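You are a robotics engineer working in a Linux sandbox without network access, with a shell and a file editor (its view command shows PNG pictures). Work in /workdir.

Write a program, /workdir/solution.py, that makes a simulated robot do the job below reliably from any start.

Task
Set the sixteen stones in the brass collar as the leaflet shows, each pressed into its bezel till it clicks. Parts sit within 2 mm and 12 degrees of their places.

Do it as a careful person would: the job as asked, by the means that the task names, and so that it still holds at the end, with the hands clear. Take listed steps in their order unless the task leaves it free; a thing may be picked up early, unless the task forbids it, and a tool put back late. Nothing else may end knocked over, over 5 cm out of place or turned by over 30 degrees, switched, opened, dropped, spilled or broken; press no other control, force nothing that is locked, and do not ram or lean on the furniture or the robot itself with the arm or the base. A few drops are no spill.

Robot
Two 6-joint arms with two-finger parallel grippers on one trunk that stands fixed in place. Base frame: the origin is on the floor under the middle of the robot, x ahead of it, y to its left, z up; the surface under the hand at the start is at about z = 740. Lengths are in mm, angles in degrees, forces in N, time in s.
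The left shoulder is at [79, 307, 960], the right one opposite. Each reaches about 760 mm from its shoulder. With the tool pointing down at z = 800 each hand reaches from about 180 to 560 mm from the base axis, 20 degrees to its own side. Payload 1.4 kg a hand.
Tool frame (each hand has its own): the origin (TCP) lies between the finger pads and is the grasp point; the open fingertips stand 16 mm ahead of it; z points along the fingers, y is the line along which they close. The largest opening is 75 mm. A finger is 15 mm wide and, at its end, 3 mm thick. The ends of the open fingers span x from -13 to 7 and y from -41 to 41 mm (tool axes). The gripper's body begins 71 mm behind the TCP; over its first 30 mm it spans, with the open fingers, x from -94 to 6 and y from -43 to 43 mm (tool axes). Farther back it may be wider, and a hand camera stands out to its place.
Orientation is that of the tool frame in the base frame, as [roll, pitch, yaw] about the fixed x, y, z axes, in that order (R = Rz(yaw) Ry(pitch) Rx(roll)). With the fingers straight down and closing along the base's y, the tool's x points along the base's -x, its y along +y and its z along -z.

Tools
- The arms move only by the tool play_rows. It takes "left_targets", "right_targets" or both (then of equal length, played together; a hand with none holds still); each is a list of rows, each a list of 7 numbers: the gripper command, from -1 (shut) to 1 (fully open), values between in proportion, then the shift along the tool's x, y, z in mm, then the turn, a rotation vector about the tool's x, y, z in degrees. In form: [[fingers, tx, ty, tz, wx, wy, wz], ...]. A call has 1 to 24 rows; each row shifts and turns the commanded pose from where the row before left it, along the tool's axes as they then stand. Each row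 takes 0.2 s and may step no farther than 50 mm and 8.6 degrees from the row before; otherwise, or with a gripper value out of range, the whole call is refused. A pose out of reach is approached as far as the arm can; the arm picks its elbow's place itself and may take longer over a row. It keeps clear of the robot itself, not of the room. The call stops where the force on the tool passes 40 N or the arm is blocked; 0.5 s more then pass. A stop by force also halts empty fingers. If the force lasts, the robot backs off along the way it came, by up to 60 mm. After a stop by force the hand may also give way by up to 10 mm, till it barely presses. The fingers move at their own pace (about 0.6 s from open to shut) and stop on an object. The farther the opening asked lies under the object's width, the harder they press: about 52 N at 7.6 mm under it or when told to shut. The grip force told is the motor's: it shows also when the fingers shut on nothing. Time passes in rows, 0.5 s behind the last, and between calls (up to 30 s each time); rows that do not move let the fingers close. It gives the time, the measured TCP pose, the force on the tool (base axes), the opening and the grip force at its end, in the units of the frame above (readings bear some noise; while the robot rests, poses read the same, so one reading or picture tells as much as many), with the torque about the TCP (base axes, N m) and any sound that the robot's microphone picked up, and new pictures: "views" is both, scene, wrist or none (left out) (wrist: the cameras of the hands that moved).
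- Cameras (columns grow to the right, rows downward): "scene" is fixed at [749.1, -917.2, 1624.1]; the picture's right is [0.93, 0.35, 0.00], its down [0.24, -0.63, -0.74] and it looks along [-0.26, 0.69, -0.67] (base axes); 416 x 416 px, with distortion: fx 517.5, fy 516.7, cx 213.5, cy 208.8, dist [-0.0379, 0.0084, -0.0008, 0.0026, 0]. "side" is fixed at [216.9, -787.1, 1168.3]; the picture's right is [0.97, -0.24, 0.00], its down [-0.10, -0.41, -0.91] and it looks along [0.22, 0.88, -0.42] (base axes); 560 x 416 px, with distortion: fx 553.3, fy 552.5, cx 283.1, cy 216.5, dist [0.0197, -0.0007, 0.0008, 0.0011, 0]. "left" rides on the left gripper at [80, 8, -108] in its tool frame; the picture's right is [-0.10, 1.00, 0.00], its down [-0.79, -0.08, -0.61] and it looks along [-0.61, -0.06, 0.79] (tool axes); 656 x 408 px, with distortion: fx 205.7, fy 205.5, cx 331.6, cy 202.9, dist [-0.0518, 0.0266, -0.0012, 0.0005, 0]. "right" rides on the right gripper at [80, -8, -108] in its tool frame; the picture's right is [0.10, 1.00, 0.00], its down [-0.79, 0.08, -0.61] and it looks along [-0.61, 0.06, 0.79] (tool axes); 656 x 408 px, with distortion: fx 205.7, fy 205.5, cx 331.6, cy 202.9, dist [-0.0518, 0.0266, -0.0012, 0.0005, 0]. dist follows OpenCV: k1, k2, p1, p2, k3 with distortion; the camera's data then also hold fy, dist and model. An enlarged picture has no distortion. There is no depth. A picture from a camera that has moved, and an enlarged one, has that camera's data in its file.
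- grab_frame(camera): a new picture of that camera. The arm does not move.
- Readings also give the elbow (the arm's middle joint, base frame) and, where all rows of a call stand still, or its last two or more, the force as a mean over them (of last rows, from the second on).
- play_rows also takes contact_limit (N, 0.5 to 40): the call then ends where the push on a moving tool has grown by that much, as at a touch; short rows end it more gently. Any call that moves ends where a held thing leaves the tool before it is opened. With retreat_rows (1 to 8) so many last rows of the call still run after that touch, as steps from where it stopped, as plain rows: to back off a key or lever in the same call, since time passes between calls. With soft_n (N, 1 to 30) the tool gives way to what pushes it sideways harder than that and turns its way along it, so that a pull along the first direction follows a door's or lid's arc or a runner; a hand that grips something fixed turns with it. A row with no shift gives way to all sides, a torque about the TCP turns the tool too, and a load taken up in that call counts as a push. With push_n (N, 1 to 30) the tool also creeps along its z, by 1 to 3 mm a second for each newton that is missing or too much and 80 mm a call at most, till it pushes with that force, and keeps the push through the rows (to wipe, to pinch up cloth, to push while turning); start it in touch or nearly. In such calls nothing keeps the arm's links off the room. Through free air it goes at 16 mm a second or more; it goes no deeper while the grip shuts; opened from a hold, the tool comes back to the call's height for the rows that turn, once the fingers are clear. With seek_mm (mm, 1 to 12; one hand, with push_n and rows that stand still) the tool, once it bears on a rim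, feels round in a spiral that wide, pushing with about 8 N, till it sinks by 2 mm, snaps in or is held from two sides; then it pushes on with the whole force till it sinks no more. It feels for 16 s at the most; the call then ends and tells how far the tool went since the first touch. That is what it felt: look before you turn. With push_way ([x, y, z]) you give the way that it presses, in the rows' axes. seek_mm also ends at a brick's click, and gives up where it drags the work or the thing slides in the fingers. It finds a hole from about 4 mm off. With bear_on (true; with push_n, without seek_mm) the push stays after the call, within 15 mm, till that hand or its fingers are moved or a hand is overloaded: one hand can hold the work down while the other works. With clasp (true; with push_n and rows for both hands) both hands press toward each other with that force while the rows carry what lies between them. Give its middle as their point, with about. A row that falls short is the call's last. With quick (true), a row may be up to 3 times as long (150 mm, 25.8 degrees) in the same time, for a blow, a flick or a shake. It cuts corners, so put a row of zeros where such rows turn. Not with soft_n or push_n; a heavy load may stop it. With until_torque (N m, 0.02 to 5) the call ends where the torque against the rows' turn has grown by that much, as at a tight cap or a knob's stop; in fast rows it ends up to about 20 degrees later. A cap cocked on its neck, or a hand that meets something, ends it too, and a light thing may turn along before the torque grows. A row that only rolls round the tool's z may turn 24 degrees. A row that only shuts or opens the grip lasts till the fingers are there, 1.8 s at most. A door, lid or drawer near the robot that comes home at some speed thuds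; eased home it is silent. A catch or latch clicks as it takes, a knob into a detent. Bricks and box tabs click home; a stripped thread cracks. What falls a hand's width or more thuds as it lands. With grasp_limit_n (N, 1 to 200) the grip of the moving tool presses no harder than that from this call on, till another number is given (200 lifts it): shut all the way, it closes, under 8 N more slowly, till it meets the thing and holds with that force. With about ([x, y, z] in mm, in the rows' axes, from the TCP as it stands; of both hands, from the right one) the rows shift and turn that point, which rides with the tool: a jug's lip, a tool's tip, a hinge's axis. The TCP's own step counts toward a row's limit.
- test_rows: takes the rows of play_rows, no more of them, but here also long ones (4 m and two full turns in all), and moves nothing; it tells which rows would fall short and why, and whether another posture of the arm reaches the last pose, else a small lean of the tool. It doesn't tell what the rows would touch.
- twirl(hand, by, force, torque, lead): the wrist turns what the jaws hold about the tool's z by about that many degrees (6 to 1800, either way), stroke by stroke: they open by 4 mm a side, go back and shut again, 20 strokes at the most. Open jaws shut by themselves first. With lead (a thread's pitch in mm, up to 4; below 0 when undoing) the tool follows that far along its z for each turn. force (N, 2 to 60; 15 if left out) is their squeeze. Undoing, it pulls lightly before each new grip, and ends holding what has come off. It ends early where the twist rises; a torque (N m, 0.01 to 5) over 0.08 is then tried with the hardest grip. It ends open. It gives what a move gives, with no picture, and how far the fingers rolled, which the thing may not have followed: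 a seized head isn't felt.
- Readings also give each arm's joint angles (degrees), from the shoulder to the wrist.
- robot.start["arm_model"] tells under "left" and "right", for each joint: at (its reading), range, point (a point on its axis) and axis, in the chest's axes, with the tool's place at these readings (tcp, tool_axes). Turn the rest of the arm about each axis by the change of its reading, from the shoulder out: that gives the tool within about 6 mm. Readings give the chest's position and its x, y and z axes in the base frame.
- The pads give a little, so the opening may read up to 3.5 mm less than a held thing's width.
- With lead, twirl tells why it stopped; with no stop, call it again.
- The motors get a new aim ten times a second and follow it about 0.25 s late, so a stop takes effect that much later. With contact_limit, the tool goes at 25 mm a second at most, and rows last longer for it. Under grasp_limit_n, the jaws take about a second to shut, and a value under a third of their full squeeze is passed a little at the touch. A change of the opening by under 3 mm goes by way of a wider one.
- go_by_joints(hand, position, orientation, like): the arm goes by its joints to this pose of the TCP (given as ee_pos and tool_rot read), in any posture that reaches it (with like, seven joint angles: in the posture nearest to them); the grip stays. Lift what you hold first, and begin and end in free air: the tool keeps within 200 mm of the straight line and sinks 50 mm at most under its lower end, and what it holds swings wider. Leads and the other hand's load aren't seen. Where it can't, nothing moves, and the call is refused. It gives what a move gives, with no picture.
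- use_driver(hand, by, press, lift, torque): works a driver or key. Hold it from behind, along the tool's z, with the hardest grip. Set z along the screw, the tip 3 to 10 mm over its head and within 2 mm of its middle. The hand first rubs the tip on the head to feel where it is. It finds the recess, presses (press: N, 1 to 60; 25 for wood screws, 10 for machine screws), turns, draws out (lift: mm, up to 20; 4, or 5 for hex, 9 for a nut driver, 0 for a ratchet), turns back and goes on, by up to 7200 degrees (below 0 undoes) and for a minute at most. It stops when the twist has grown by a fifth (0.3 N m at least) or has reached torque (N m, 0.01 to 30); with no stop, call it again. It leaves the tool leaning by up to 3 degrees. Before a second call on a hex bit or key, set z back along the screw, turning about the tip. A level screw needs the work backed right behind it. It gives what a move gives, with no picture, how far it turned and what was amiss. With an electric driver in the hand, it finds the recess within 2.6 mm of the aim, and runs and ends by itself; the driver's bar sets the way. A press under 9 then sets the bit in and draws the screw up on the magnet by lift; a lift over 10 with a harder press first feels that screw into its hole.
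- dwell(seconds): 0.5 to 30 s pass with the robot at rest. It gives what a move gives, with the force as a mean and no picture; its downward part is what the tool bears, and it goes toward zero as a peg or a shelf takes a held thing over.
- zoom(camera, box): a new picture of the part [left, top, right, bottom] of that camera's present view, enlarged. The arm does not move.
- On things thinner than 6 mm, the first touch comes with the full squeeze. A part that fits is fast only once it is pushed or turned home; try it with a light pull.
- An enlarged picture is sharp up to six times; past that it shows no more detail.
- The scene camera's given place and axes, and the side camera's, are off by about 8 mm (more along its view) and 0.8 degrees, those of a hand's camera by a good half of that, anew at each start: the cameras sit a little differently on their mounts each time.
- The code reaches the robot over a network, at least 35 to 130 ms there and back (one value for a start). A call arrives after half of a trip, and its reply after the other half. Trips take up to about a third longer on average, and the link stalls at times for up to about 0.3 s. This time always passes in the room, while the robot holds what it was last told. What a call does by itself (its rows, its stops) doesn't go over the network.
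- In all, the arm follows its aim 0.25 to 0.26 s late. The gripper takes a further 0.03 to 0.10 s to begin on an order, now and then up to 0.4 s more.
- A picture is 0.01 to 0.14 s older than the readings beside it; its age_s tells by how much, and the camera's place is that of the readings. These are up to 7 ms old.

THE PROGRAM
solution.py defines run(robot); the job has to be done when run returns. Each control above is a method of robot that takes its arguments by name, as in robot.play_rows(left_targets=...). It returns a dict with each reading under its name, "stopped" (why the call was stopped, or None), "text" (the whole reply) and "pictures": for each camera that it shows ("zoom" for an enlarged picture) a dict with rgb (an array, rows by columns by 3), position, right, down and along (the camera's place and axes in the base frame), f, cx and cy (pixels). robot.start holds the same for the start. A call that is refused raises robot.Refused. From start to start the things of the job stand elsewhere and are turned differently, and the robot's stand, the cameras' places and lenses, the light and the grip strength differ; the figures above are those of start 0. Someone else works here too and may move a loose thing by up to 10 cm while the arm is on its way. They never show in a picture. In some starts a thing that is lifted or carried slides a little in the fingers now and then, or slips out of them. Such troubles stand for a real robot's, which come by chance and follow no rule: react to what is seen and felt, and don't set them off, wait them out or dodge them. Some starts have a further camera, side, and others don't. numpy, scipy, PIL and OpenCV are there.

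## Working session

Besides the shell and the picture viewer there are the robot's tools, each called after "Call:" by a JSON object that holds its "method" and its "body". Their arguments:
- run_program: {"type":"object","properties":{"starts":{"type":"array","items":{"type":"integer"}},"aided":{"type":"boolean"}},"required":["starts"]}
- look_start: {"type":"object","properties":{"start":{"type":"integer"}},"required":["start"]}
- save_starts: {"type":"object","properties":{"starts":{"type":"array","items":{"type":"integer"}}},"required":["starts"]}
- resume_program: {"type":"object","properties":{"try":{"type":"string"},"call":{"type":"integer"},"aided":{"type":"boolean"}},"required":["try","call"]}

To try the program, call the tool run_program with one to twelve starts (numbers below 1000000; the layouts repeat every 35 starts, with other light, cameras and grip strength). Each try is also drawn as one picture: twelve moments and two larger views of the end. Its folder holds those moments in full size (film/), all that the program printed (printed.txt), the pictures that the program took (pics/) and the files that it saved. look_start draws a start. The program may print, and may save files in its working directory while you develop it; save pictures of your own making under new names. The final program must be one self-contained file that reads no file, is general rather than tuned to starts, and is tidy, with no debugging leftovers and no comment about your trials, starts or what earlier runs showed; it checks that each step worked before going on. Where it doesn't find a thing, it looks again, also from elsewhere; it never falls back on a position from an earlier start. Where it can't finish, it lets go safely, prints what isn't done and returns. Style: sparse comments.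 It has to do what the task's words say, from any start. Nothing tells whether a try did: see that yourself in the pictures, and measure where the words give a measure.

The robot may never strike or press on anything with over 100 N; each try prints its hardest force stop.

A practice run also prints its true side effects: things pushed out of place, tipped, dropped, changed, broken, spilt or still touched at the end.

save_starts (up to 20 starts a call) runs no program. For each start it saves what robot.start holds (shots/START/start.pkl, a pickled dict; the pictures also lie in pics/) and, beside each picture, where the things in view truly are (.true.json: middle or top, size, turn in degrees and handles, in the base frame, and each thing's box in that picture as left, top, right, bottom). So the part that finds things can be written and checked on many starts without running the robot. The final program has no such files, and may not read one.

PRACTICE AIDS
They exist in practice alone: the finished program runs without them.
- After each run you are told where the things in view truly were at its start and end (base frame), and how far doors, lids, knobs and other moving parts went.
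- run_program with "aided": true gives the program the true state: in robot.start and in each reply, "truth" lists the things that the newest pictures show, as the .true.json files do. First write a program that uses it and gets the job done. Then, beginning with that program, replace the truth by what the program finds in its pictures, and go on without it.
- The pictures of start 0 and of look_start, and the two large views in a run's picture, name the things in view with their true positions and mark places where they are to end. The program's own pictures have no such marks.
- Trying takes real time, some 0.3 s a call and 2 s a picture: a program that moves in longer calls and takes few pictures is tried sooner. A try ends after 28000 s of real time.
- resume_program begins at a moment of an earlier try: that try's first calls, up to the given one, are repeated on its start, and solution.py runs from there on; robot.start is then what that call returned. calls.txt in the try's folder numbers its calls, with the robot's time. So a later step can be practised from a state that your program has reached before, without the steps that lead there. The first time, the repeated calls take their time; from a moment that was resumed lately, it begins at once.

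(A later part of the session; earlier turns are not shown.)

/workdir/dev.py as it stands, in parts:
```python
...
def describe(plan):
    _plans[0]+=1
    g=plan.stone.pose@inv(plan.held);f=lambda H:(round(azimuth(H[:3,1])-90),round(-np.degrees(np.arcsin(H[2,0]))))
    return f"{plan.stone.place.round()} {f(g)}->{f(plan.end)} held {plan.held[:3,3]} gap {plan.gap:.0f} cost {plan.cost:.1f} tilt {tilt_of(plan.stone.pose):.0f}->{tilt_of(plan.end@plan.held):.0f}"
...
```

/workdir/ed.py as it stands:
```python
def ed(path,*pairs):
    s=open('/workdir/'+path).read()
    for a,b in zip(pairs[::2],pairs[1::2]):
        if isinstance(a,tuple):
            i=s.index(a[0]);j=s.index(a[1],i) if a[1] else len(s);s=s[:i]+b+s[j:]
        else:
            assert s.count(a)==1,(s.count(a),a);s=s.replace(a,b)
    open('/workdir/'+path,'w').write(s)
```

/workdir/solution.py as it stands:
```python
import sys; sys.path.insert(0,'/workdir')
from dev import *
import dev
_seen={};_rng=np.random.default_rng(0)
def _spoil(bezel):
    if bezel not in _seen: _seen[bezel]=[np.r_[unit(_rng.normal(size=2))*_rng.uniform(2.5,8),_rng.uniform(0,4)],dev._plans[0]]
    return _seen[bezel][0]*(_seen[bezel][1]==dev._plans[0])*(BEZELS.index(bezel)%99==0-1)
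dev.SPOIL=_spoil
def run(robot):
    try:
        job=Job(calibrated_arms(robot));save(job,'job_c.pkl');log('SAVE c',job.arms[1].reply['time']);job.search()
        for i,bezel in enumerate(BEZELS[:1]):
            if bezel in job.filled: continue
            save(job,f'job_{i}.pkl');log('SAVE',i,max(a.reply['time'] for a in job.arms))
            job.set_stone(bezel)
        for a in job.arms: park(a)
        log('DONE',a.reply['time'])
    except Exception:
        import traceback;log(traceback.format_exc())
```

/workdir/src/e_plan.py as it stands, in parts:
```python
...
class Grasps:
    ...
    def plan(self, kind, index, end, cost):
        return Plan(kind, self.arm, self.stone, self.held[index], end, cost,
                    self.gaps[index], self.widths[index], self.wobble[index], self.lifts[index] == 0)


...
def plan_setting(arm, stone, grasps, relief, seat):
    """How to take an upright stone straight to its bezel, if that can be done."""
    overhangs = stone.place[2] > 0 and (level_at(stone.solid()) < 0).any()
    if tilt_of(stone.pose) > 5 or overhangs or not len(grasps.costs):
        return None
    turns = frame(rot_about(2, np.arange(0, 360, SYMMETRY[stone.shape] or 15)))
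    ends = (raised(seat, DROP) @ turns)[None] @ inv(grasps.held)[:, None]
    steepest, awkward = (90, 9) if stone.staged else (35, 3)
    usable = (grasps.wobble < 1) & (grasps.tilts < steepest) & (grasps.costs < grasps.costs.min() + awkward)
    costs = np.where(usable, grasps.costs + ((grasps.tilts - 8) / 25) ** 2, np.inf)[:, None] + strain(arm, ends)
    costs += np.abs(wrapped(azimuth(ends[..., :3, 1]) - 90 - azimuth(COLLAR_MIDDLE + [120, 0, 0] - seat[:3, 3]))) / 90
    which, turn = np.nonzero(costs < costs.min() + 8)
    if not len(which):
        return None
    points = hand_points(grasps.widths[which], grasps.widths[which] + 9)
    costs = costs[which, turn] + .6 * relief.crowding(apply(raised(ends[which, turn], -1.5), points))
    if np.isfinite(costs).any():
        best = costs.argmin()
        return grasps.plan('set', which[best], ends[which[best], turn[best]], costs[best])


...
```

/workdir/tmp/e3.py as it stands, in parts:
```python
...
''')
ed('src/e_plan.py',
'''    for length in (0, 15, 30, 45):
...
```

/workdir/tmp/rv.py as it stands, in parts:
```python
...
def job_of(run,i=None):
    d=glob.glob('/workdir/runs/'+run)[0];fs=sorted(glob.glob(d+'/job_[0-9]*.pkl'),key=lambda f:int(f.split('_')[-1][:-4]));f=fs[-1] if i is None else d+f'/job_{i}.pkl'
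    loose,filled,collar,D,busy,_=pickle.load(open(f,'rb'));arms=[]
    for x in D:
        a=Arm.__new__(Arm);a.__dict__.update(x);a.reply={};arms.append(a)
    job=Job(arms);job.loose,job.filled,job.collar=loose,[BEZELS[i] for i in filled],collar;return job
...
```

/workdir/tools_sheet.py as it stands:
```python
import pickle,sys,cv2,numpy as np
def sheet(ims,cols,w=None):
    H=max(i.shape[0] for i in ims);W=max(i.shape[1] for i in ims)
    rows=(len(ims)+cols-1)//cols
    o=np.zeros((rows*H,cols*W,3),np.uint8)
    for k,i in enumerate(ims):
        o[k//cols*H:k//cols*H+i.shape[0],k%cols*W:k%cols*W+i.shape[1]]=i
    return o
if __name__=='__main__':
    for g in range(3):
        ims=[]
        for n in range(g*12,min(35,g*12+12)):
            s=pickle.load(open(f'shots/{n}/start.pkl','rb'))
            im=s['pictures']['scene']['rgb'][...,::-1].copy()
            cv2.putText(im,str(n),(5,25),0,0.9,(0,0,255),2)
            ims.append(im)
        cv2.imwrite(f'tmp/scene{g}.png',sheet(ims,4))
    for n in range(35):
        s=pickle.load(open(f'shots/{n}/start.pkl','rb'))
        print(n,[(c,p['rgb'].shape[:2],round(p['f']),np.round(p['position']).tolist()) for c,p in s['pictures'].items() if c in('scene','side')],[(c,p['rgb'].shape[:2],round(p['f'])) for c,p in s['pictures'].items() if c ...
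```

```bash
cd /workdir && python - <<'E'
from ed import ed
ed('src/e_plan.py',
"    steepest, awkward = (90, 9) if stone.staged else (35, 3)\n    usable = (grasps.wobble < 1) & (grasps.tilts < steepest) & (grasps.costs < grasps.costs.min() + awkward)\n",
"    most_tilt, most_cost = (90, 22) if stone.staged else (35, 6)\n    usable = (grasps.wobble < 1) & (grasps.tilts < most_tilt)\n",
"""    if np.isfinite(costs).any():
        best = costs.argmin()
        return grasps.plan('set',""","""    if costs.min() < most_cost:
        best = costs.argmin()
        return grasps.plan('set',""",
'''straight to its bezel, if that can be done."""''','''straight to its bezel, if that isn't too awkward."""''')
E
sed -n '/^def plan_setting/,/^def staging/p' src/e_plan.py; cat > tmp/t46.py <<'E'
from rv import *
for r in ('044_start102','044_start137','035_start32'):
    job=job_of(r,0)
    for k in range(6):
        p=job.plan(BEZELS[0]);print(r,p.arm.side,p.kind,describe(p),p.wobble.round(1))
        p.stone.failed_grasps.append((p.stone.pose@inv(p.held))[:3,:3])
E
cd tmp; python t46.py
```

```text
def plan_setting(arm, stone, grasps, relief, seat):
    """How to take an upright stone straight to its bezel, if that isn't too awkward."""
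    overhangs = stone.place[2] > 0 and (level_at(stone.solid()) < 0).any()
    if tilt_of(stone.pose) > 5 or overhangs or not len(grasps.costs):
        return None
    turns = frame(rot_about(2, np.arange(0, 360, SYMMETRY[stone.shape] or 15)))
    ends = (raised(seat, DROP) @ turns)[None] @ inv(grasps.held)[:, None]
    most_tilt, most_cost = (90, 22) if stone.staged else (35, 6)
    usable = (grasps.wobble < 1) & (grasps.tilts < most_tilt)
    costs = np.where(usable, grasps.costs + ((grasps.tilts - 8) / 25) ** 2, np.inf)[:, None] + strain(arm, ends)
    costs += np.abs(wrapped(azimuth(ends[..., :3, 1]) - 90 - azimuth(COLLAR_MIDDLE + [120, 0, 0] - seat[:3, 3]))) / 90
    which, turn = np.nonzero(costs < costs.min() + 8)
    if not len(which):
        return None
    points = hand_points(grasps.widths[which], grasps.widths[which] + 9)
    costs = costs[which, turn] + .6 * relief.crowding(apply(raised(ends[which, turn], -1.5), points))
    if costs.min() < most_cost:
        best = costs.argmin()
        return grasps.plan('set', which[best], ends[which[best], turn[best]], costs[best])


def staging_spots(arm, relief):
044_start102 left relay [-179.  -53.   -6.] (12, 12)->(-105, 12) held [-11.5  -0.   -3.7] gap 43 cost 5.2 tilt 0->0 1.5
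044_start102 left relay [-179.  -53.   -6.] (-3, 37)->(-120, 37) held [-6.6  0.3 -2.5] gap 41 cost 7.1 tilt 0->0 3.7
044_start102 left relay [-179.  -53.   -6.] (-153, -8)->(90, -8) held [-3.4  0.  -4.9] gap 35 cost 7.7 tilt 0->0 0.0
044_start102 left relay [-179.  -53.   -6.] (12, 12)->(-105, 12) held [-11.5  -0.   -3.7] gap 43 cost 7.7 tilt 0->0 1.5
044_start102 left relay [-179.  -53.   -6.] (-18, 12)->(-135, 12) held [-13.8   0.9  -3.2] gap 31 cost 8.5 tilt 0->0 5.6
044_start102 right relay [-179.  -53.   -6.] (-198, -8)->(45, -8) held [-0.6 -0.9 -4.5] gap 39 cost 8.6 tilt 0->0 5.6
044_start137 left relay [-180.  -54.   -6.] (11, 12)->(-105, 12) held [-11.5  -0.   -3.7] gap 43 cost 4.7 tilt 0->0 1.5
044_start137 left relay [-180.  -54.   -6.] (-154, -8)->(90, -8) held [-3.4  0.  -4.9] gap 35 cost 5.2 tilt 0->0 0.0
044_start137 left relay [-180.  -54.   -6.] (11, 43)->(-105, 43) held [-5.9 -0.  -2.7] gap 43 cost 6.3 tilt 0->0 1.5
044_start137 left relay [-180.  -54.   -6.] (11, 12)->(-105, 12) held [-11.5  -0.   -3.7] gap 43 cost 7.2 tilt 0->0 1.5
044_start137 left relay [-180.  -54.   -6.] (-154, -8)->(90, -8) held [-3.4  0.  -4.9] gap 35 cost 7.7 tilt 0->0 0.0
044_start137 left relay [-180.  -54.   -6.] (-19, 12)->(-135, 12) held [-13.8   0.9  -3.2] gap 39 cost 8.0 tilt 0->0 5.6
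035_start32 left relay [-180.  -54.   -6.] (12, 12)->(-105, 12) held [-11.5  -0.   -3.7] gap 35 cost 5.2 tilt 0->0 1.5
035_start32 left relay [-180.  -54.   -6.] (-153, -8)->(75, -8) held [-3.4  0.  -4.9] gap 35 cost 6.3 tilt 0->0 0.0
035_start32 left relay [-180.  -54.   -6.] (12, 43)->(-105, 43) held [-5.9 -0.  -2.7] gap 35 cost 6.7 tilt 0->0 1.5
035_start32 left relay [-180.  -54.   -6.] (12, 12)->(-105, 12) held [-11.5  -0.   -3.7] gap 35 cost 7.7 tilt 0->0 1.5
035_start32 left relay [-180.  -54.   -6.] (-18, 12)->(-135, 12) held [-13.8   0.9  -3.2] gap 39 cost 8.0 tilt 0->0 5.6
035_start32 right relay [-180.  -54.   -6.] (-198, -8)->(45, -8) held [-0.6 -0.9 -4.5] gap 39 cost 8.7 tilt 0->0 5.6
```

```bash
cd /workdir && python build.py && cp solution.py data/solution_v3.py
```

```text
undefined set()
unused {'run', '_', '__init__'}
unused attrs set()
lines 1652 long []
```

Call:
{"method": "run_program", "body": {"starts": [172,111,112,113,115,116,117,118,119,120,121,122]}}

```text
start 172: the program ran to its end; ended at 1605 s after 1002 calls; force stops 0; side effects: none; picture: runs/045_start172/film.png
truly, at the start (base frame, mm): small round red stone middle [425.0, 175.0, 758.0], turned -42.0 degrees; square blue stone middle [614.0, -106.0, 758.0], turned -5.0 degrees; small round white stone middle [384.0, 49.0, 747.0], turned -105.0 degrees; large round red stone middle [402.0, -57.0, 746.0], turned 120.0 degrees; small round white stone middle [649.0, 236.0, 758.0], turned 46.0 degrees; square blue stone middle [541.0, -105.0, 758.0], turned -171.0 degrees; small round red stone middle [429.0, 408.0, 746.0], turned 36.0 degrees; small round teal stone middle [497.0, 264.0, 758.0], turned 27.0 degrees; oval orange stone middle [401.0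, 89.0, 746.0], turned -174.0 degrees; large round teal stone middle [401.0, -120.0, 746.0], turned -157.0 degrees; oval blue stone middle [411.0, -245.0, 746.0], turned 102.0 degrees; teardrop teal stone middle [409.0, 1.0, 746.0], turned 27.0 degrees; oval blue stone middle [461.0, -141.0, 758.0], turned 118.0 degrees; large round teal stone middle [576.0, 359.0, 750.0], turned 2.0 degrees; oval orange stone middle [580.0, -285.0, 746.0], turned 131.0 degrees; small round teal stone middle [563.0, -203.0, 758.0], turned -106.0 degrees
truly, at the end (base frame, mm): small round red stone middle [569.0, -20.0, 760.0], turned -51.0 degrees; square blue stone middle [538.0, -6.0, 760.0], turned 1.0 degrees; small round white stone middle [516.0, 21.0, 760.0], turned 114.0 degrees; large round red stone middle [508.0, 55.0, 760.0], turned 118.0 degrees; small round white stone middle [516.0, 89.0, 760.0], turned 12.0 degrees; square blue stone middle [538.0, 116.0, 760.0], turned 179.0 degrees; small round red stone middle [569.0, 130.0, 760.0], turned -41.0 degrees; small round teal stone middle [551.0, 161.0, 760.0], turned -26.0 degrees; oval orange stone middle [520.0, 145.0, 760.0], turned -91.0 degrees; large round teal stone middle [495.0, 120.0, 760.0], turned 177.0 degrees; oval blue stone middle [479.0, 21.0, 760.0], turned 90.0 degrees; teardrop teal stone middle [470.0, 55.0, 760.0], turned -91.0 degrees; oval blue stone middle [479.0, 89.0, 760.0], turned 91.0 degrees; large round teal stone middle [495.0, -10.0, 760.0], turned -72.0 degrees; oval orange stone middle [520.0, -35.0, 760.0], turned 89.0 degrees; small round teal stone middle [551.0, -50.0, 760.0], turned -78.0 degrees
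All sixteen stones have clicked into their bezels.

start 111: the program ran to its end; ended at 1574 s after 991 calls; force stops 0; side effects: none; picture: runs/045_start111/film.png
truly, at the start (base frame, mm): small round red stone middle [350.0, 200.0, 746.0], turned 96.0 degrees; square blue stone middle [407.0, -9.0, 746.0], turned -171.0 degrees; small round white stone middle [478.0, 344.0, 758.0], turned -14.0 degrees; large round red stone middle [646.0, -199.0, 758.0], turned 20.0 degrees; small round white stone middle [362.0, 90.0, 746.0], turned 89.0 degrees; square blue stone middle [534.0, -249.0, 746.0], turned 118.0 degrees; small round red stone middle [378.0, -105.0, 746.0], turned -77.0 degrees; small round teal stone middle [630.0, 357.0, 746.0], turned 30.0 degrees; oval orange stone middle [566.0, 332.0, 758.0], turned 144.0 degrees; large round teal stone middle [441.0, -232.0, 758.0], turned -41.0 degrees; oval blue stone middle [384.0, -159.0, 746.0], turned -14.0 degrees; teardrop teal stone middle [440.0, 344.0, 758.0], turned -21.0 degrees; oval blue stone middle [483.0, -306.0, 746.0], turned 26.0 degrees; large round teal stone middle [633.0, 249.0, 758.0], turned 40.0 degrees; oval orange stone middle [631.0, -145.0, 758.0], turned 29.0 degrees; small round teal stone middle [495.0, -177.0, 758.0], turned -95.0 degrees
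truly, at the end (base frame, mm): small round red stone middle [569.0, -20.0, 760.0], turned 76.0 degrees; square blue stone middle [538.0, 116.0, 760.0], turned -179.0 degrees; small round white stone middle [516.0, 21.0, 760.0], turned 8.0 degrees; large round red stone middle [508.0, 55.0, 760.0], turned -17.0 degrees; small round white stone middle [516.0, 89.0, 760.0], turned 107.0 degrees; square blue stone middle [538.0, -6.0, 760.0], turned 90.0 degrees; small round red stone middle [569.0, 130.0, 760.0], turned -92.0 degrees; small round teal stone middle [551.0, 160.0, 760.0], turned -72.0 degrees; oval orange stone middle [520.0, 145.0, 760.0], turned 90.0 degrees; large round teal stone middle [495.0, -10.0, 760.0], turned -16.0 degrees; oval blue stone middle [480.0, 89.0, 760.0], turned 89.0 degrees; teardrop teal stone middle [470.0, 55.0, 760.0], turned -90.0 degrees; oval blue stone middle [480.0, 21.0, 760.0], turned 93.0 degrees; large round teal stone middle [495.0, 120.0, 760.0], turned 20.0 degrees; oval orange stone middle [520.0, -35.0, 760.0], turned 90.0 degrees; small round teal stone middle [551.0, -51.0, 760.0], turned -56.0 degrees
All sixteen stones have clicked into their bezels.

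start 112: the program ran to its end; ended at 1566 s after 1027 calls; force stops 0; side effects: none; picture: runs/045_start112/film.png
truly, at the start (base frame, mm): small round red stone middle [653.0, 230.0, 758.0], turned -90.0 degrees; square blue stone middle [401.0, -21.0, 746.0], turned -43.0 degrees; small round white stone middle [411.0, 405.0, 746.0], turned -85.0 degrees; large round red stone middle [578.0, -104.0, 758.0], turned 25.0 degrees; small round white stone middle [401.0, 147.0, 746.0], turned 136.0 degrees; square blue stone middle [538.0, -96.0, 758.0], turned -141.0 degrees; small round red stone middle [565.0, 267.0, 758.0], turned 108.0 degrees; small round teal stone middle [589.0, 384.0, 746.0], turned 161.0 degrees; oval orange stone middle [649.0, 267.0, 758.0], turned -125.0 degrees; large round teal stone middle [488.0, -247.0, 746.0], turned -29.0 degrees; oval blue stone middle [426.0, -234.0, 758.0], turned 116.0 degrees; teardrop teal stone middle [611.0, 345.0, 758.0], turned 68.0 degrees; oval blue stone middle [488.0, -112.0, 758.0], turned -54.0 degrees; large round teal stone middle [471.0, 289.0, 758.0], turned -164.0 degrees; oval orange stone middle [602.0, 226.0, 758.0], turned 144.0 degrees; small round teal stone middle [428.0, 51.0, 758.0], turned 100.0 degrees
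truly, at the end (base frame, mm): small round red stone middle [569.0, -20.0, 760.0], turned -127.0 degrees; square blue stone middle [538.0, 116.0, 760.0], turned -90.0 degrees; small round white stone middle [516.0, 89.0, 760.0], turned -142.0 degrees; large round red stone middle [508.0, 55.0, 760.0], turned 9.0 degrees; small round white stone middle [516.0, 21.0, 760.0], turned 159.0 degrees; square blue stone middle [538.0, -6.0, 760.0], turned -90.0 degrees; small round red stone middle [569.0, 130.0, 760.0], turned 52.0 degrees; small round teal stone middle [551.0, 161.0, 760.0], turned 111.0 degrees; oval orange stone middle [520.0, -35.0, 760.0], turned -90.0 degrees; large round teal stone middle [495.0, -10.0, 760.0], turned 93.0 degrees; oval blue stone middle [480.0, 21.0, 760.0], turned 92.0 degrees; teardrop teal stone middle [470.0, 55.0, 760.0], turned -89.0 degrees; oval blue stone middle [480.0, 89.0, 760.0], turned -90.0 degrees; large round teal stone middle [495.0, 120.0, 760.0], turned 135.0 degrees; oval orange stone middle [520.0, 145.0, 760.0], turned 90.0 degrees; small round teal stone middle [551.0, -51.0, 760.0], turned 94.0 degrees
Trying again with the oval orange stone: it has slipped out.
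All sixteen stones have clicked into their bezels.

start 113: the program ran to its end; ended at 1255 s after 800 calls; force stops 0; side effects: none; picture: runs/045_start113/film.png
truly, at the start (base frame, mm): small round red stone middle [543.0, 444.0, 746.0], turned -131.0 degrees; square blue stone middle [385.0, 204.0, 746.0], turned -98.0 degrees; small round white stone middle [344.0, 362.0, 746.0], turned -164.0 degrees; large round red stone middle [461.0, -118.0, 758.0], turned -127.0 degrees; small round white stone middle [412.0, 407.0, 746.0], turned 139.0 degrees; square blue stone middle [298.0, -99.0, 746.0], turned -167.0 degrees; small round red stone middle [578.0, 246.0, 758.0], turned 56.0 degrees; small round teal stone middle [640.0, 363.0, 758.0], turned 121.0 degrees; oval orange stone middle [380.0, 252.0, 746.0], turned -176.0 degrees; large round teal stone middle [408.0, -169.0, 746.0], turned 100.0 degrees; oval blue stone middle [388.0, 10.0, 746.0], turned -143.0 degrees; teardrop teal stone middle [478.0, 414.0, 746.0], turned -2.0 degrees; oval blue stone middle [609.0, -234.0, 746.0], turned -99.0 degrees; large round teal stone middle [312.0, 143.0, 746.0], turned 68.0 degrees; oval orange stone middle [486.0, -193.0, 751.0], turned -11.0 degrees; small round teal stone middle [546.0, -203.0, 746.0], turned 13.0 degrees
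truly, at the end (base frame, mm): small round red stone middle [569.0, 30.0, 760.0], turned 139.0 degrees; square blue stone middle [538.0, 166.0, 760.0], turned 180.0 degrees; small round white stone middle [516.0, 139.0, 760.0], turned 157.0 degrees; large round red stone middle [508.0, 105.0, 760.0], turned -78.0 degrees; small round white stone middle [516.0, 71.0, 760.0], turned 37.0 degrees; square blue stone middle [538.0, 45.0, 760.0], turned -180.0 degrees; small round red stone middle [569.0, 181.0, 760.0], turned -7.0 degrees; small round teal stone middle [551.0, 211.0, 760.0], turned 61.0 degrees; oval orange stone middle [520.0, 195.0, 760.0], turned 90.0 degrees; large round teal stone middle [495.0, 40.0, 760.0], turned 133.0 degrees; oval blue stone middle [479.0, 139.0, 760.0], turned -91.0 degrees; teardrop teal stone middle [470.0, 105.0, 760.0], turned -89.0 degrees; oval blue stone middle [479.0, 71.0, 760.0], turned -88.0 degrees; large round teal stone middle [495.0, 170.0, 760.0], turned -23.0 degrees; oval orange stone middle [520.0, 15.0, 760.0], turned -90.0 degrees; small round teal stone middle [551.0, 0.0, 760.0], turned -23.0 degrees
All sixteen stones have clicked into their bezels.

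start 115: the program ran to its end; ended at 1477 s after 921 calls; force stops 0; side effects: none; picture: runs/045_start115/film.png
truly, at the start (base frame, mm): small round red stone middle [402.0, 183.0, 746.0], turned 47.0 degrees; square blue stone middle [423.0, 107.0, 758.0], turned 62.0 degrees; small round white stone middle [313.0, 189.0, 746.0], turned -120.0 degrees; large round red stone middle [396.0, -229.0, 746.0], turned -159.0 degrees; small round white stone middle [618.0, 314.0, 758.0], turned 97.0 degrees; square blue stone middle [432.0, -100.0, 758.0], turned -31.0 degrees; small round red stone middle [561.0, 324.0, 758.0], turned -25.0 degrees; small round teal stone middle [616.0, 272.0, 758.0], turned 57.0 degrees; oval orange stone middle [556.0, 289.0, 758.0], turned -64.0 degrees; large round teal stone middle [325.0, 33.0, 746.0], turned 56.0 degrees; oval blue stone middle [571.0, -176.0, 758.0], turned 161.0 degrees; teardrop teal stone middle [463.0, 245.0, 758.0], turned 97.0 degrees; oval blue stone middle [353.0, -147.0, 746.0], turned -80.0 degrees; large round teal stone middle [376.0, -24.0, 746.0], turned -130.0 degrees; oval orange stone middle [591.0, -224.0, 758.0], turned 71.0 degrees; small round teal stone middle [630.0, -95.0, 758.0], turned 144.0 degrees
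truly, at the end (base frame, mm): small round red stone middle [569.0, -20.0, 760.0], turned 65.0 degrees; square blue stone middle [538.0, -5.0, 760.0], turned 91.0 degrees; small round white stone middle [516.0, 89.0, 760.0], turned -93.0 degrees; large round red stone middle [508.0, 55.0, 760.0], turned -161.0 degrees; small round white stone middle [516.0, 21.0, 760.0], turned 101.0 degrees; square blue stone middle [538.0, 116.0, 760.0], turned 0.0 degrees; small round red stone middle [569.0, 131.0, 760.0], turned -89.0 degrees; small round teal stone middle [551.0, 161.0, 760.0], turned -31.0 degrees; oval orange stone middle [520.0, 145.0, 760.0], turned -90.0 degrees; large round teal stone middle [495.0, -10.0, 760.0], turned 40.0 degrees; oval blue stone middle [480.0, 21.0, 760.0], turned 89.0 degrees; teardrop teal stone middle [470.0, 55.0, 760.0], turned -91.0 degrees; oval blue stone middle [480.0, 89.0, 760.0], turned -89.0 degrees; large round teal stone middle [495.0, 120.0, 760.0], turned -113.0 degrees; oval orange stone middle [520.0, -35.0, 760.0], turned 92.0 degrees; small round teal stone middle [551.0, -50.0, 760.0], turned 172.0 degrees
All sixteen stones have clicked into their bezels.

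start 116: the program ran to its end; ended at 1681 s after 1028 calls; force stops 0; side effects: none; picture: runs/045_start116/film.png
truly, at the start (base frame, mm): small round red stone middle [556.0, 250.0, 758.0], turned -32.0 degrees; square blue stone middle [472.0, -211.0, 758.0], turned 167.0 degrees; small round white stone middle [511.0, 335.0, 758.0], turned 74.0 degrees; large round red stone middle [421.0, 107.0, 758.0], turned 19.0 degrees; small round white stone middle [570.0, 368.0, 747.0], turned 25.0 degrees; square blue stone middle [449.0, -121.0, 758.0], turned -122.0 degrees; small round red stone middle [521.0, 437.0, 746.0], turned -59.0 degrees; small round teal stone middle [452.0, 267.0, 758.0], turned -26.0 degrees; oval orange stone middle [600.0, 234.0, 758.0], turned 30.0 degrees; large round teal stone middle [400.0, -6.0, 746.0], turned 175.0 degrees; oval blue stone middle [324.0, -139.0, 746.0], turned -16.0 degrees; teardrop teal stone middle [365.0, 73.0, 746.0], turned -158.0 degrees; oval blue stone middle [574.0, -209.0, 758.0], turned 85.0 degrees; large round teal stone middle [607.0, 302.0, 758.0], turned 35.0 degrees; oval orange stone middle [624.0, -111.0, 758.0], turned -53.0 degrees; small round teal stone middle [275.0, -63.0, 746.0], turned 168.0 degrees
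truly, at the end (base frame, mm): small round red stone middle [569.0, -20.0, 760.0], turned -17.0 degrees; square blue stone middle [538.0, -6.0, 760.0], turned 179.0 degrees; small round white stone middle [516.0, 89.0, 760.0], turned 62.0 degrees; large round red stone middle [508.0, 55.0, 760.0], turned 43.0 degrees; small round white stone middle [516.0, 21.0, 760.0], turned -180.0 degrees; square blue stone middle [538.0, 116.0, 760.0], turned -90.0 degrees; small round red stone middle [569.0, 130.0, 760.0], turned -134.0 degrees; small round teal stone middle [551.0, 161.0, 760.0], turned -61.0 degrees; oval orange stone middle [520.0, 145.0, 760.0], turned 90.0 degrees; large round teal stone middle [495.0, 120.0, 760.0], turned 148.0 degrees; oval blue stone middle [480.0, 89.0, 760.0], turned 90.0 degrees; teardrop teal stone middle [470.0, 55.0, 760.0], turned -90.0 degrees; oval blue stone middle [480.0, 21.0, 760.0], turned 91.0 degrees; large round teal stone middle [495.0, -10.0, 760.0], turned 52.0 degrees; oval orange stone middle [520.0, -35.0, 760.0], turned -89.0 degrees; small round teal stone middle [551.0, -51.0, 760.0], turned 142.0 degrees
Trying again with the small white stone: the fingers do not get round it.
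All sixteen stones have clicked into their bezels.

start 117: the program ran to its end; ended at 1424 s after 869 calls; force stops 0; side effects: none; picture: runs/045_start117/film.png
truly, at the start (base frame, mm): small round red stone middle [315.0, 224.0, 746.0], turned 136.0 degrees; square blue stone middle [383.0, -35.0, 746.0], turned 170.0 degrees; small round white stone middle [323.0, 158.0, 746.0], turned -51.0 degrees; large round red stone middle [635.0, -114.0, 758.0], turned -15.0 degrees; small round white stone middle [618.0, 265.0, 758.0], turned -24.0 degrees; square blue stone middle [495.0, -179.0, 758.0], turned -108.0 degrees; small round red stone middle [409.0, 127.0, 746.0], turned 28.0 degrees; small round teal stone middle [467.0, 198.0, 758.0], turned 107.0 degrees; oval orange stone middle [471.0, 344.0, 758.0], turned 117.0 degrees; large round teal stone middle [558.0, -224.0, 758.0], turned 28.0 degrees; oval blue stone middle [453.0, -297.0, 746.0], turned 177.0 degrees; teardrop teal stone middle [585.0, 333.0, 758.0], turned -132.0 degrees; oval blue stone middle [310.0, -107.0, 746.0], turned 152.0 degrees; large round teal stone middle [333.0, 22.0, 746.0], turned -83.0 degrees; oval orange stone middle [371.0, 88.0, 746.0], turned 104.0 degrees; small round teal stone middle [424.0, 80.0, 758.0], turned 127.0 degrees
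truly, at the end (base frame, mm): small round red stone middle [569.0, 130.0, 760.0], turned 126.0 degrees; square blue stone middle [538.0, 116.0, 760.0], turned 179.0 degrees; small round white stone middle [516.0, 89.0, 760.0], turned -56.0 degrees; large round red stone middle [508.0, 55.0, 760.0], turned -17.0 degrees; small round white stone middle [516.0, 21.0, 760.0], turned -1.0 degrees; square blue stone middle [538.0, -6.0, 760.0], turned -90.0 degrees; small round red stone middle [569.0, -20.0, 760.0], turned 69.0 degrees; small round teal stone middle [551.0, 161.0, 760.0], turned 80.0 degrees; oval orange stone middle [520.0, -35.0, 760.0], turned 90.0 degrees; large round teal stone middle [495.0, -10.0, 760.0], turned 58.0 degrees; oval blue stone middle [480.0, 21.0, 760.0], turned -91.0 degrees; teardrop teal stone middle [470.0, 55.0, 760.0], turned -91.0 degrees; oval blue stone middle [480.0, 89.0, 760.0], turned -92.0 degrees; large round teal stone middle [495.0, 120.0, 760.0], turned -69.0 degrees; oval orange stone middle [520.0, 145.0, 760.0], turned 90.0 degrees; small round teal stone middle [551.0, -51.0, 760.0], turned 114.0 degrees
Trying again with the oval blue stone: it lies otherwise.
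All sixteen stones have clicked into their bezels.

start 118: the program ran to its end; ended at 1762 s after 996 calls; force stops 0; side effects: none; picture: runs/045_start118/film.png
truly, at the start (base frame, mm): small round red stone middle [401.0, 115.0, 746.0], turned 93.0 degrees; square blue stone middle [396.0, 55.0, 746.0], turned 90.0 degrees; small round white stone middle [500.0, 362.0, 746.0], turned 178.0 degrees; large round red stone middle [351.0, 82.0, 746.0], turned -48.0 degrees; small round white stone middle [588.0, 313.0, 746.0], turned 13.0 degrees; square blue stone middle [642.0, -193.0, 758.0], turned -104.0 degrees; small round red stone middle [292.0, 212.0, 746.0], turned 26.0 degrees; small round teal stone middle [388.0, 294.0, 746.0], turned 99.0 degrees; oval orange stone middle [592.0, 165.0, 758.0], turned -113.0 degrees; large round teal stone middle [421.0, -61.0, 758.0], turned -135.0 degrees; oval blue stone middle [373.0, -255.0, 746.0], turned 57.0 degrees; teardrop teal stone middle [634.0, 277.0, 758.0], turned 133.0 degrees; oval blue stone middle [582.0, -242.0, 758.0], turned -68.0 degrees; large round teal stone middle [430.0, 274.0, 758.0], turned 77.0 degrees; oval orange stone middle [599.0, -178.0, 758.0], turned 7.0 degrees; small round teal stone middle [389.0, -272.0, 747.0], turned -98.0 degrees
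truly, at the end (base frame, mm): small round red stone middle [569.0, 80.0, 760.0], turned 46.0 degrees; square blue stone middle [538.0, -56.0, 760.0], turned 0.0 degrees; small round white stone middle [516.0, 39.0, 760.0], turned 146.0 degrees; large round red stone middle [508.0, 5.0, 760.0], turned -18.0 degrees; small round white stone middle [516.0, -29.0, 760.0], turned -72.0 degrees; square blue stone middle [538.0, 66.0, 760.0], turned -89.0 degrees; small round red stone middle [569.0, -70.0, 760.0], turned 7.0 degrees; small round teal stone middle [551.0, 111.0, 760.0], turned 54.0 degrees; oval orange stone middle [520.0, 95.0, 760.0], turned -90.0 degrees; large round teal stone middle [495.0, -60.0, 760.0], turned -148.0 degrees; oval blue stone middle [480.0, -29.0, 760.0], turned 89.0 degrees; teardrop teal stone middle [470.0, 5.0, 760.0], turned -89.0 degrees; oval blue stone middle [480.0, 39.0, 760.0], turned -90.0 degrees; large round teal stone middle [495.0, 70.0, 760.0], turned 61.0 degrees; oval orange stone middle [520.0, -85.0, 760.0], turned 90.0 degrees; small round teal stone middle [551.0, -101.0, 760.0], turned -8.0 degrees
All sixteen stones have clicked into their bezels.

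start 119: the program ran to its end; ended at 1585 s after 1090 calls; force stops 0; side effects: none; picture: runs/045_start119/film.png
truly, at the start (base frame, mm): small round red stone middle [427.0, 39.0, 758.0], turned 153.0 degrees; square blue stone middle [584.0, -309.0, 746.0], turned 45.0 degrees; small round white stone middle [472.0, 363.0, 746.0], turned 124.0 degrees; large round red stone middle [575.0, -113.0, 758.0], turned -151.0 degrees; small round white stone middle [400.0, -15.0, 746.0], turned -139.0 degrees; square blue stone middle [422.0, -172.0, 758.0], turned 115.0 degrees; small round red stone middle [564.0, 309.0, 758.0], turned -33.0 degrees; small round teal stone middle [644.0, 387.0, 746.0], turned 42.0 degrees; oval orange stone middle [602.0, 337.0, 758.0], turned -55.0 degrees; large round teal stone middle [624.0, -130.0, 758.0], turned 107.0 degrees; oval blue stone middle [372.0, -190.0, 746.0], turned 17.0 degrees; teardrop teal stone middle [452.0, 281.0, 758.0], turned 112.0 degrees; oval blue stone middle [426.0, -249.0, 746.0], turned 81.0 degrees; large round teal stone middle [401.0, 153.0, 746.0], turned 88.0 degrees; oval orange stone middle [581.0, -231.0, 758.0], turned 103.0 degrees; small round teal stone middle [519.0, -268.0, 746.0], turned 108.0 degrees
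truly, at the end (base frame, mm): small round red stone middle [569.0, -20.0, 760.0], turned 159.0 degrees; square blue stone middle [538.0, -6.0, 760.0], turned 91.0 degrees; small round white stone middle [516.0, 21.0, 760.0], turned 68.0 degrees; large round red stone middle [508.0, 55.0, 760.0], turned -156.0 degrees; small round white stone middle [516.0, 89.0, 760.0], turned -153.0 degrees; square blue stone middle [538.0, 116.0, 760.0], turned 90.0 degrees; small round red stone middle [569.0, 130.0, 760.0], turned -94.0 degrees; small round teal stone middle [551.0, 161.0, 760.0], turned -20.0 degrees; oval orange stone middle [520.0, -35.0, 760.0], turned -89.0 degrees; large round teal stone middle [495.0, -10.0, 760.0], turned 133.0 degrees; oval blue stone middle [480.0, 89.0, 760.0], turned 90.0 degrees; teardrop teal stone middle [470.0, 55.0, 760.0], turned -89.0 degrees; oval blue stone middle [480.0, 21.0, 760.0], turned 90.0 degrees; large round teal stone middle [495.0, 120.0, 760.0], turned 62.0 degrees; oval orange stone middle [520.0, 145.0, 760.0], turned 90.0 degrees; small round teal stone middle [551.0, -51.0, 760.0], turned 138.0 degrees
All sixteen stones have clicked into their bezels.

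start 120: the program ran to its end; ended at 1699 s after 1022 calls; force stops 0; side effects: none; picture: runs/045_start120/film.png
truly, at the start (base frame, mm): small round red stone middle [380.0, -8.0, 746.0], turned -93.0 degrees; square blue stone middle [393.0, -185.0, 746.0], turned -78.0 degrees; small round white stone middle [401.0, 344.0, 746.0], turned 116.0 degrees; large round red stone middle [494.0, -207.0, 758.0], turned -28.0 degrees; small round white stone middle [408.0, 273.0, 746.0], turned -92.0 degrees; square blue stone middle [625.0, -195.0, 758.0], turned -33.0 degrees; small round red stone middle [370.0, 149.0, 746.0], turned -101.0 degrees; small round teal stone middle [296.0, 312.0, 746.0], turned 138.0 degrees; oval orange stone middle [278.0, 362.0, 746.0], turned 139.0 degrees; large round teal stone middle [427.0, 100.0, 758.0], turned 129.0 degrees; oval blue stone middle [502.0, -273.0, 746.0], turned 154.0 degrees; teardrop teal stone middle [357.0, 386.0, 746.0], turned -81.0 degrees; oval blue stone middle [603.0, -95.0, 758.0], turned -172.0 degrees; large round teal stone middle [538.0, 235.0, 758.0], turned -161.0 degrees; oval orange stone middle [616.0, -135.0, 758.0], turned 122.0 degrees; small round teal stone middle [564.0, -179.0, 758.0], turned -149.0 degrees
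truly, at the end (base frame, mm): small round red stone middle [568.0, -20.0, 760.0], turned -85.0 degrees; square blue stone middle [536.0, -5.0, 760.0], turned 2.0 degrees; small round white stone middle [515.0, 22.0, 760.0], turned 96.0 degrees; large round red stone middle [507.0, 56.0, 760.0], turned -42.0 degrees; small round white stone middle [516.0, 90.0, 760.0], turned -112.0 degrees; square blue stone middle [538.0, 116.0, 760.0], turned 1.0 degrees; small round red stone middle [569.0, 131.0, 760.0], turned -132.0 degrees; small round teal stone middle [551.0, 161.0, 760.0], turned 20.0 degrees; oval orange stone middle [520.0, 146.0, 760.0], turned 89.0 degrees; large round teal stone middle [494.0, -9.0, 760.0], turned 82.0 degrees; oval blue stone middle [479.0, 91.0, 760.0], turned 89.0 degrees; teardrop teal stone middle [469.0, 56.0, 760.0], turned -91.0 degrees; oval blue stone middle [478.0, 22.0, 760.0], turned -92.0 degrees; large round teal stone middle [495.0, 121.0, 760.0], turned -143.0 degrees; oval orange stone middle [518.0, -34.0, 760.0], turned 89.0 degrees; small round teal stone middle [549.0, -50.0, 760.0], turned -117.0 degrees
All sixteen stones have clicked into their bezels.

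start 121: the program ran to its end; ended at 1681 s after 1067 calls; force stops 0; side effects: none; picture: runs/045_start121/film.png
truly, at the start (base frame, mm): small round red stone middle [479.0, 78.0, 758.0], turned -54.0 degrees; square blue stone middle [636.0, -303.0, 758.0], turned 9.0 degrees; small round white stone middle [660.0, 283.0, 746.0], turned -91.0 degrees; large round red stone middle [434.0, -62.0, 746.0], turned -98.0 degrees; small round white stone middle [577.0, 160.0, 758.0], turned 135.0 degrees; square blue stone middle [456.0, -349.0, 746.0], turned 45.0 degrees; small round red stone middle [471.0, 221.0, 758.0], turned -15.0 degrees; small round teal stone middle [416.0, 106.0, 746.0], turned 109.0 degrees; oval orange stone middle [511.0, 261.0, 746.0], turned -88.0 degrees; large round teal stone middle [495.0, -301.0, 758.0], turned 12.0 degrees; oval blue stone middle [431.0, -122.0, 746.0], turned -106.0 degrees; teardrop teal stone middle [569.0, 231.0, 758.0], turned -148.0 degrees; oval blue stone middle [482.0, -235.0, 758.0], turned 21.0 degrees; large round teal stone middle [436.0, 283.0, 746.0], turned -149.0 degrees; oval orange stone middle [635.0, -354.0, 746.0], turned -151.0 degrees; small round teal stone middle [480.0, 39.0, 758.0], turned 123.0 degrees
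truly, at the end (base frame, mm): small round red stone middle [619.0, -120.0, 760.0], turned -72.0 degrees; square blue stone middle [588.0, -106.0, 760.0], turned 89.0 degrees; small round white stone middle [566.0, -11.0, 760.0], turned -110.0 degrees; large round red stone middle [558.0, -45.0, 760.0], turned -115.0 degrees; small round white stone middle [566.0, -79.0, 760.0], turned -163.0 degrees; square blue stone middle [588.0, 16.0, 760.0], turned 178.0 degrees; small round red stone middle [619.0, 30.0, 760.0], turned -50.0 degrees; small round teal stone middle [601.0, 60.0, 760.0], turned 94.0 degrees; oval orange stone middle [570.0, -135.0, 760.0], turned 92.0 degrees; large round teal stone middle [545.0, -110.0, 760.0], turned 40.0 degrees; oval blue stone middle [530.0, -11.0, 760.0], turned -88.0 degrees; teardrop teal stone middle [520.0, -45.0, 760.0], turned -90.0 degrees; oval blue stone middle [530.0, -79.0, 760.0], turned -89.0 degrees; large round teal stone middle [546.0, 20.0, 760.0], turned -178.0 degrees; oval orange stone middle [570.0, 45.0, 760.0], turned -88.0 degrees; small round teal stone middle [601.0, -151.0, 760.0], turned 59.0 degrees
All sixteen stones have clicked into their bezels.

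start 122: the program ran to its end; ended at 1646 s after 1097 calls; force stops 0; side effects: none; picture: runs/045_start122/film.png
truly, at the start (base frame, mm): small round red stone middle [499.0, 522.0, 746.0], turned -67.0 degrees; square blue stone middle [560.0, -174.0, 746.0], turned -63.0 degrees; small round white stone middle [324.0, 187.0, 746.0], turned -96.0 degrees; large round red stone middle [385.0, -77.0, 746.0], turned -13.0 degrees; small round white stone middle [599.0, 422.0, 758.0], turned -15.0 degrees; square blue stone middle [653.0, -48.0, 758.0], turned -110.0 degrees; small round red stone middle [484.0, 441.0, 758.0], turned 1.0 degrees; small round teal stone middle [423.0, 440.0, 758.0], turned -154.0 degrees; oval orange stone middle [394.0, 378.0, 746.0], turned -177.0 degrees; large round teal stone middle [371.0, 221.0, 746.0], turned 96.0 degrees; oval blue stone middle [580.0, -79.0, 758.0], turned 37.0 degrees; teardrop teal stone middle [615.0, 360.0, 758.0], turned -132.0 degrees; oval blue stone middle [429.0, -201.0, 746.0], turned 94.0 degrees; large round teal stone middle [526.0, 349.0, 758.0], turned 116.0 degrees; oval orange stone middle [501.0, -133.0, 758.0], turned -133.0 degrees; small round teal stone middle [371.0, 114.0, 746.0], turned 65.0 degrees
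truly, at the end (base frame, mm): small round red stone middle [569.0, 231.0, 760.0], turned -160.0 degrees; square blue stone middle [538.0, 95.0, 760.0], turned 89.0 degrees; small round white stone middle [516.0, 189.0, 760.0], turned -57.0 degrees; large round red stone middle [508.0, 155.0, 760.0], turned 107.0 degrees; small round white stone middle [516.0, 122.0, 760.0], turned -13.0 degrees; square blue stone middle [538.0, 216.0, 760.0], turned -92.0 degrees; small round red stone middle [569.0, 80.0, 760.0], turned 7.0 degrees; small round teal stone middle [551.0, 50.0, 760.0], turned -160.0 degrees; oval orange stone middle [520.0, 245.0, 760.0], turned -93.0 degrees; large round teal stone middle [495.0, 90.0, 760.0], turned 157.0 degrees; oval blue stone middle [479.0, 121.0, 760.0], turned 91.0 degrees; teardrop teal stone middle [470.0, 155.0, 760.0], turned -89.0 degrees; oval blue stone middle [479.0, 190.0, 760.0], turned 91.0 degrees; large round teal stone middle [495.0, 221.0, 760.0], turned 99.0 degrees; oval orange stone middle [520.0, 66.0, 760.0], turned -93.0 degrees; small round teal stone middle [551.0, 261.0, 760.0], turned 67.0 degrees
All sixteen stones have clicked into their bezels.
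```

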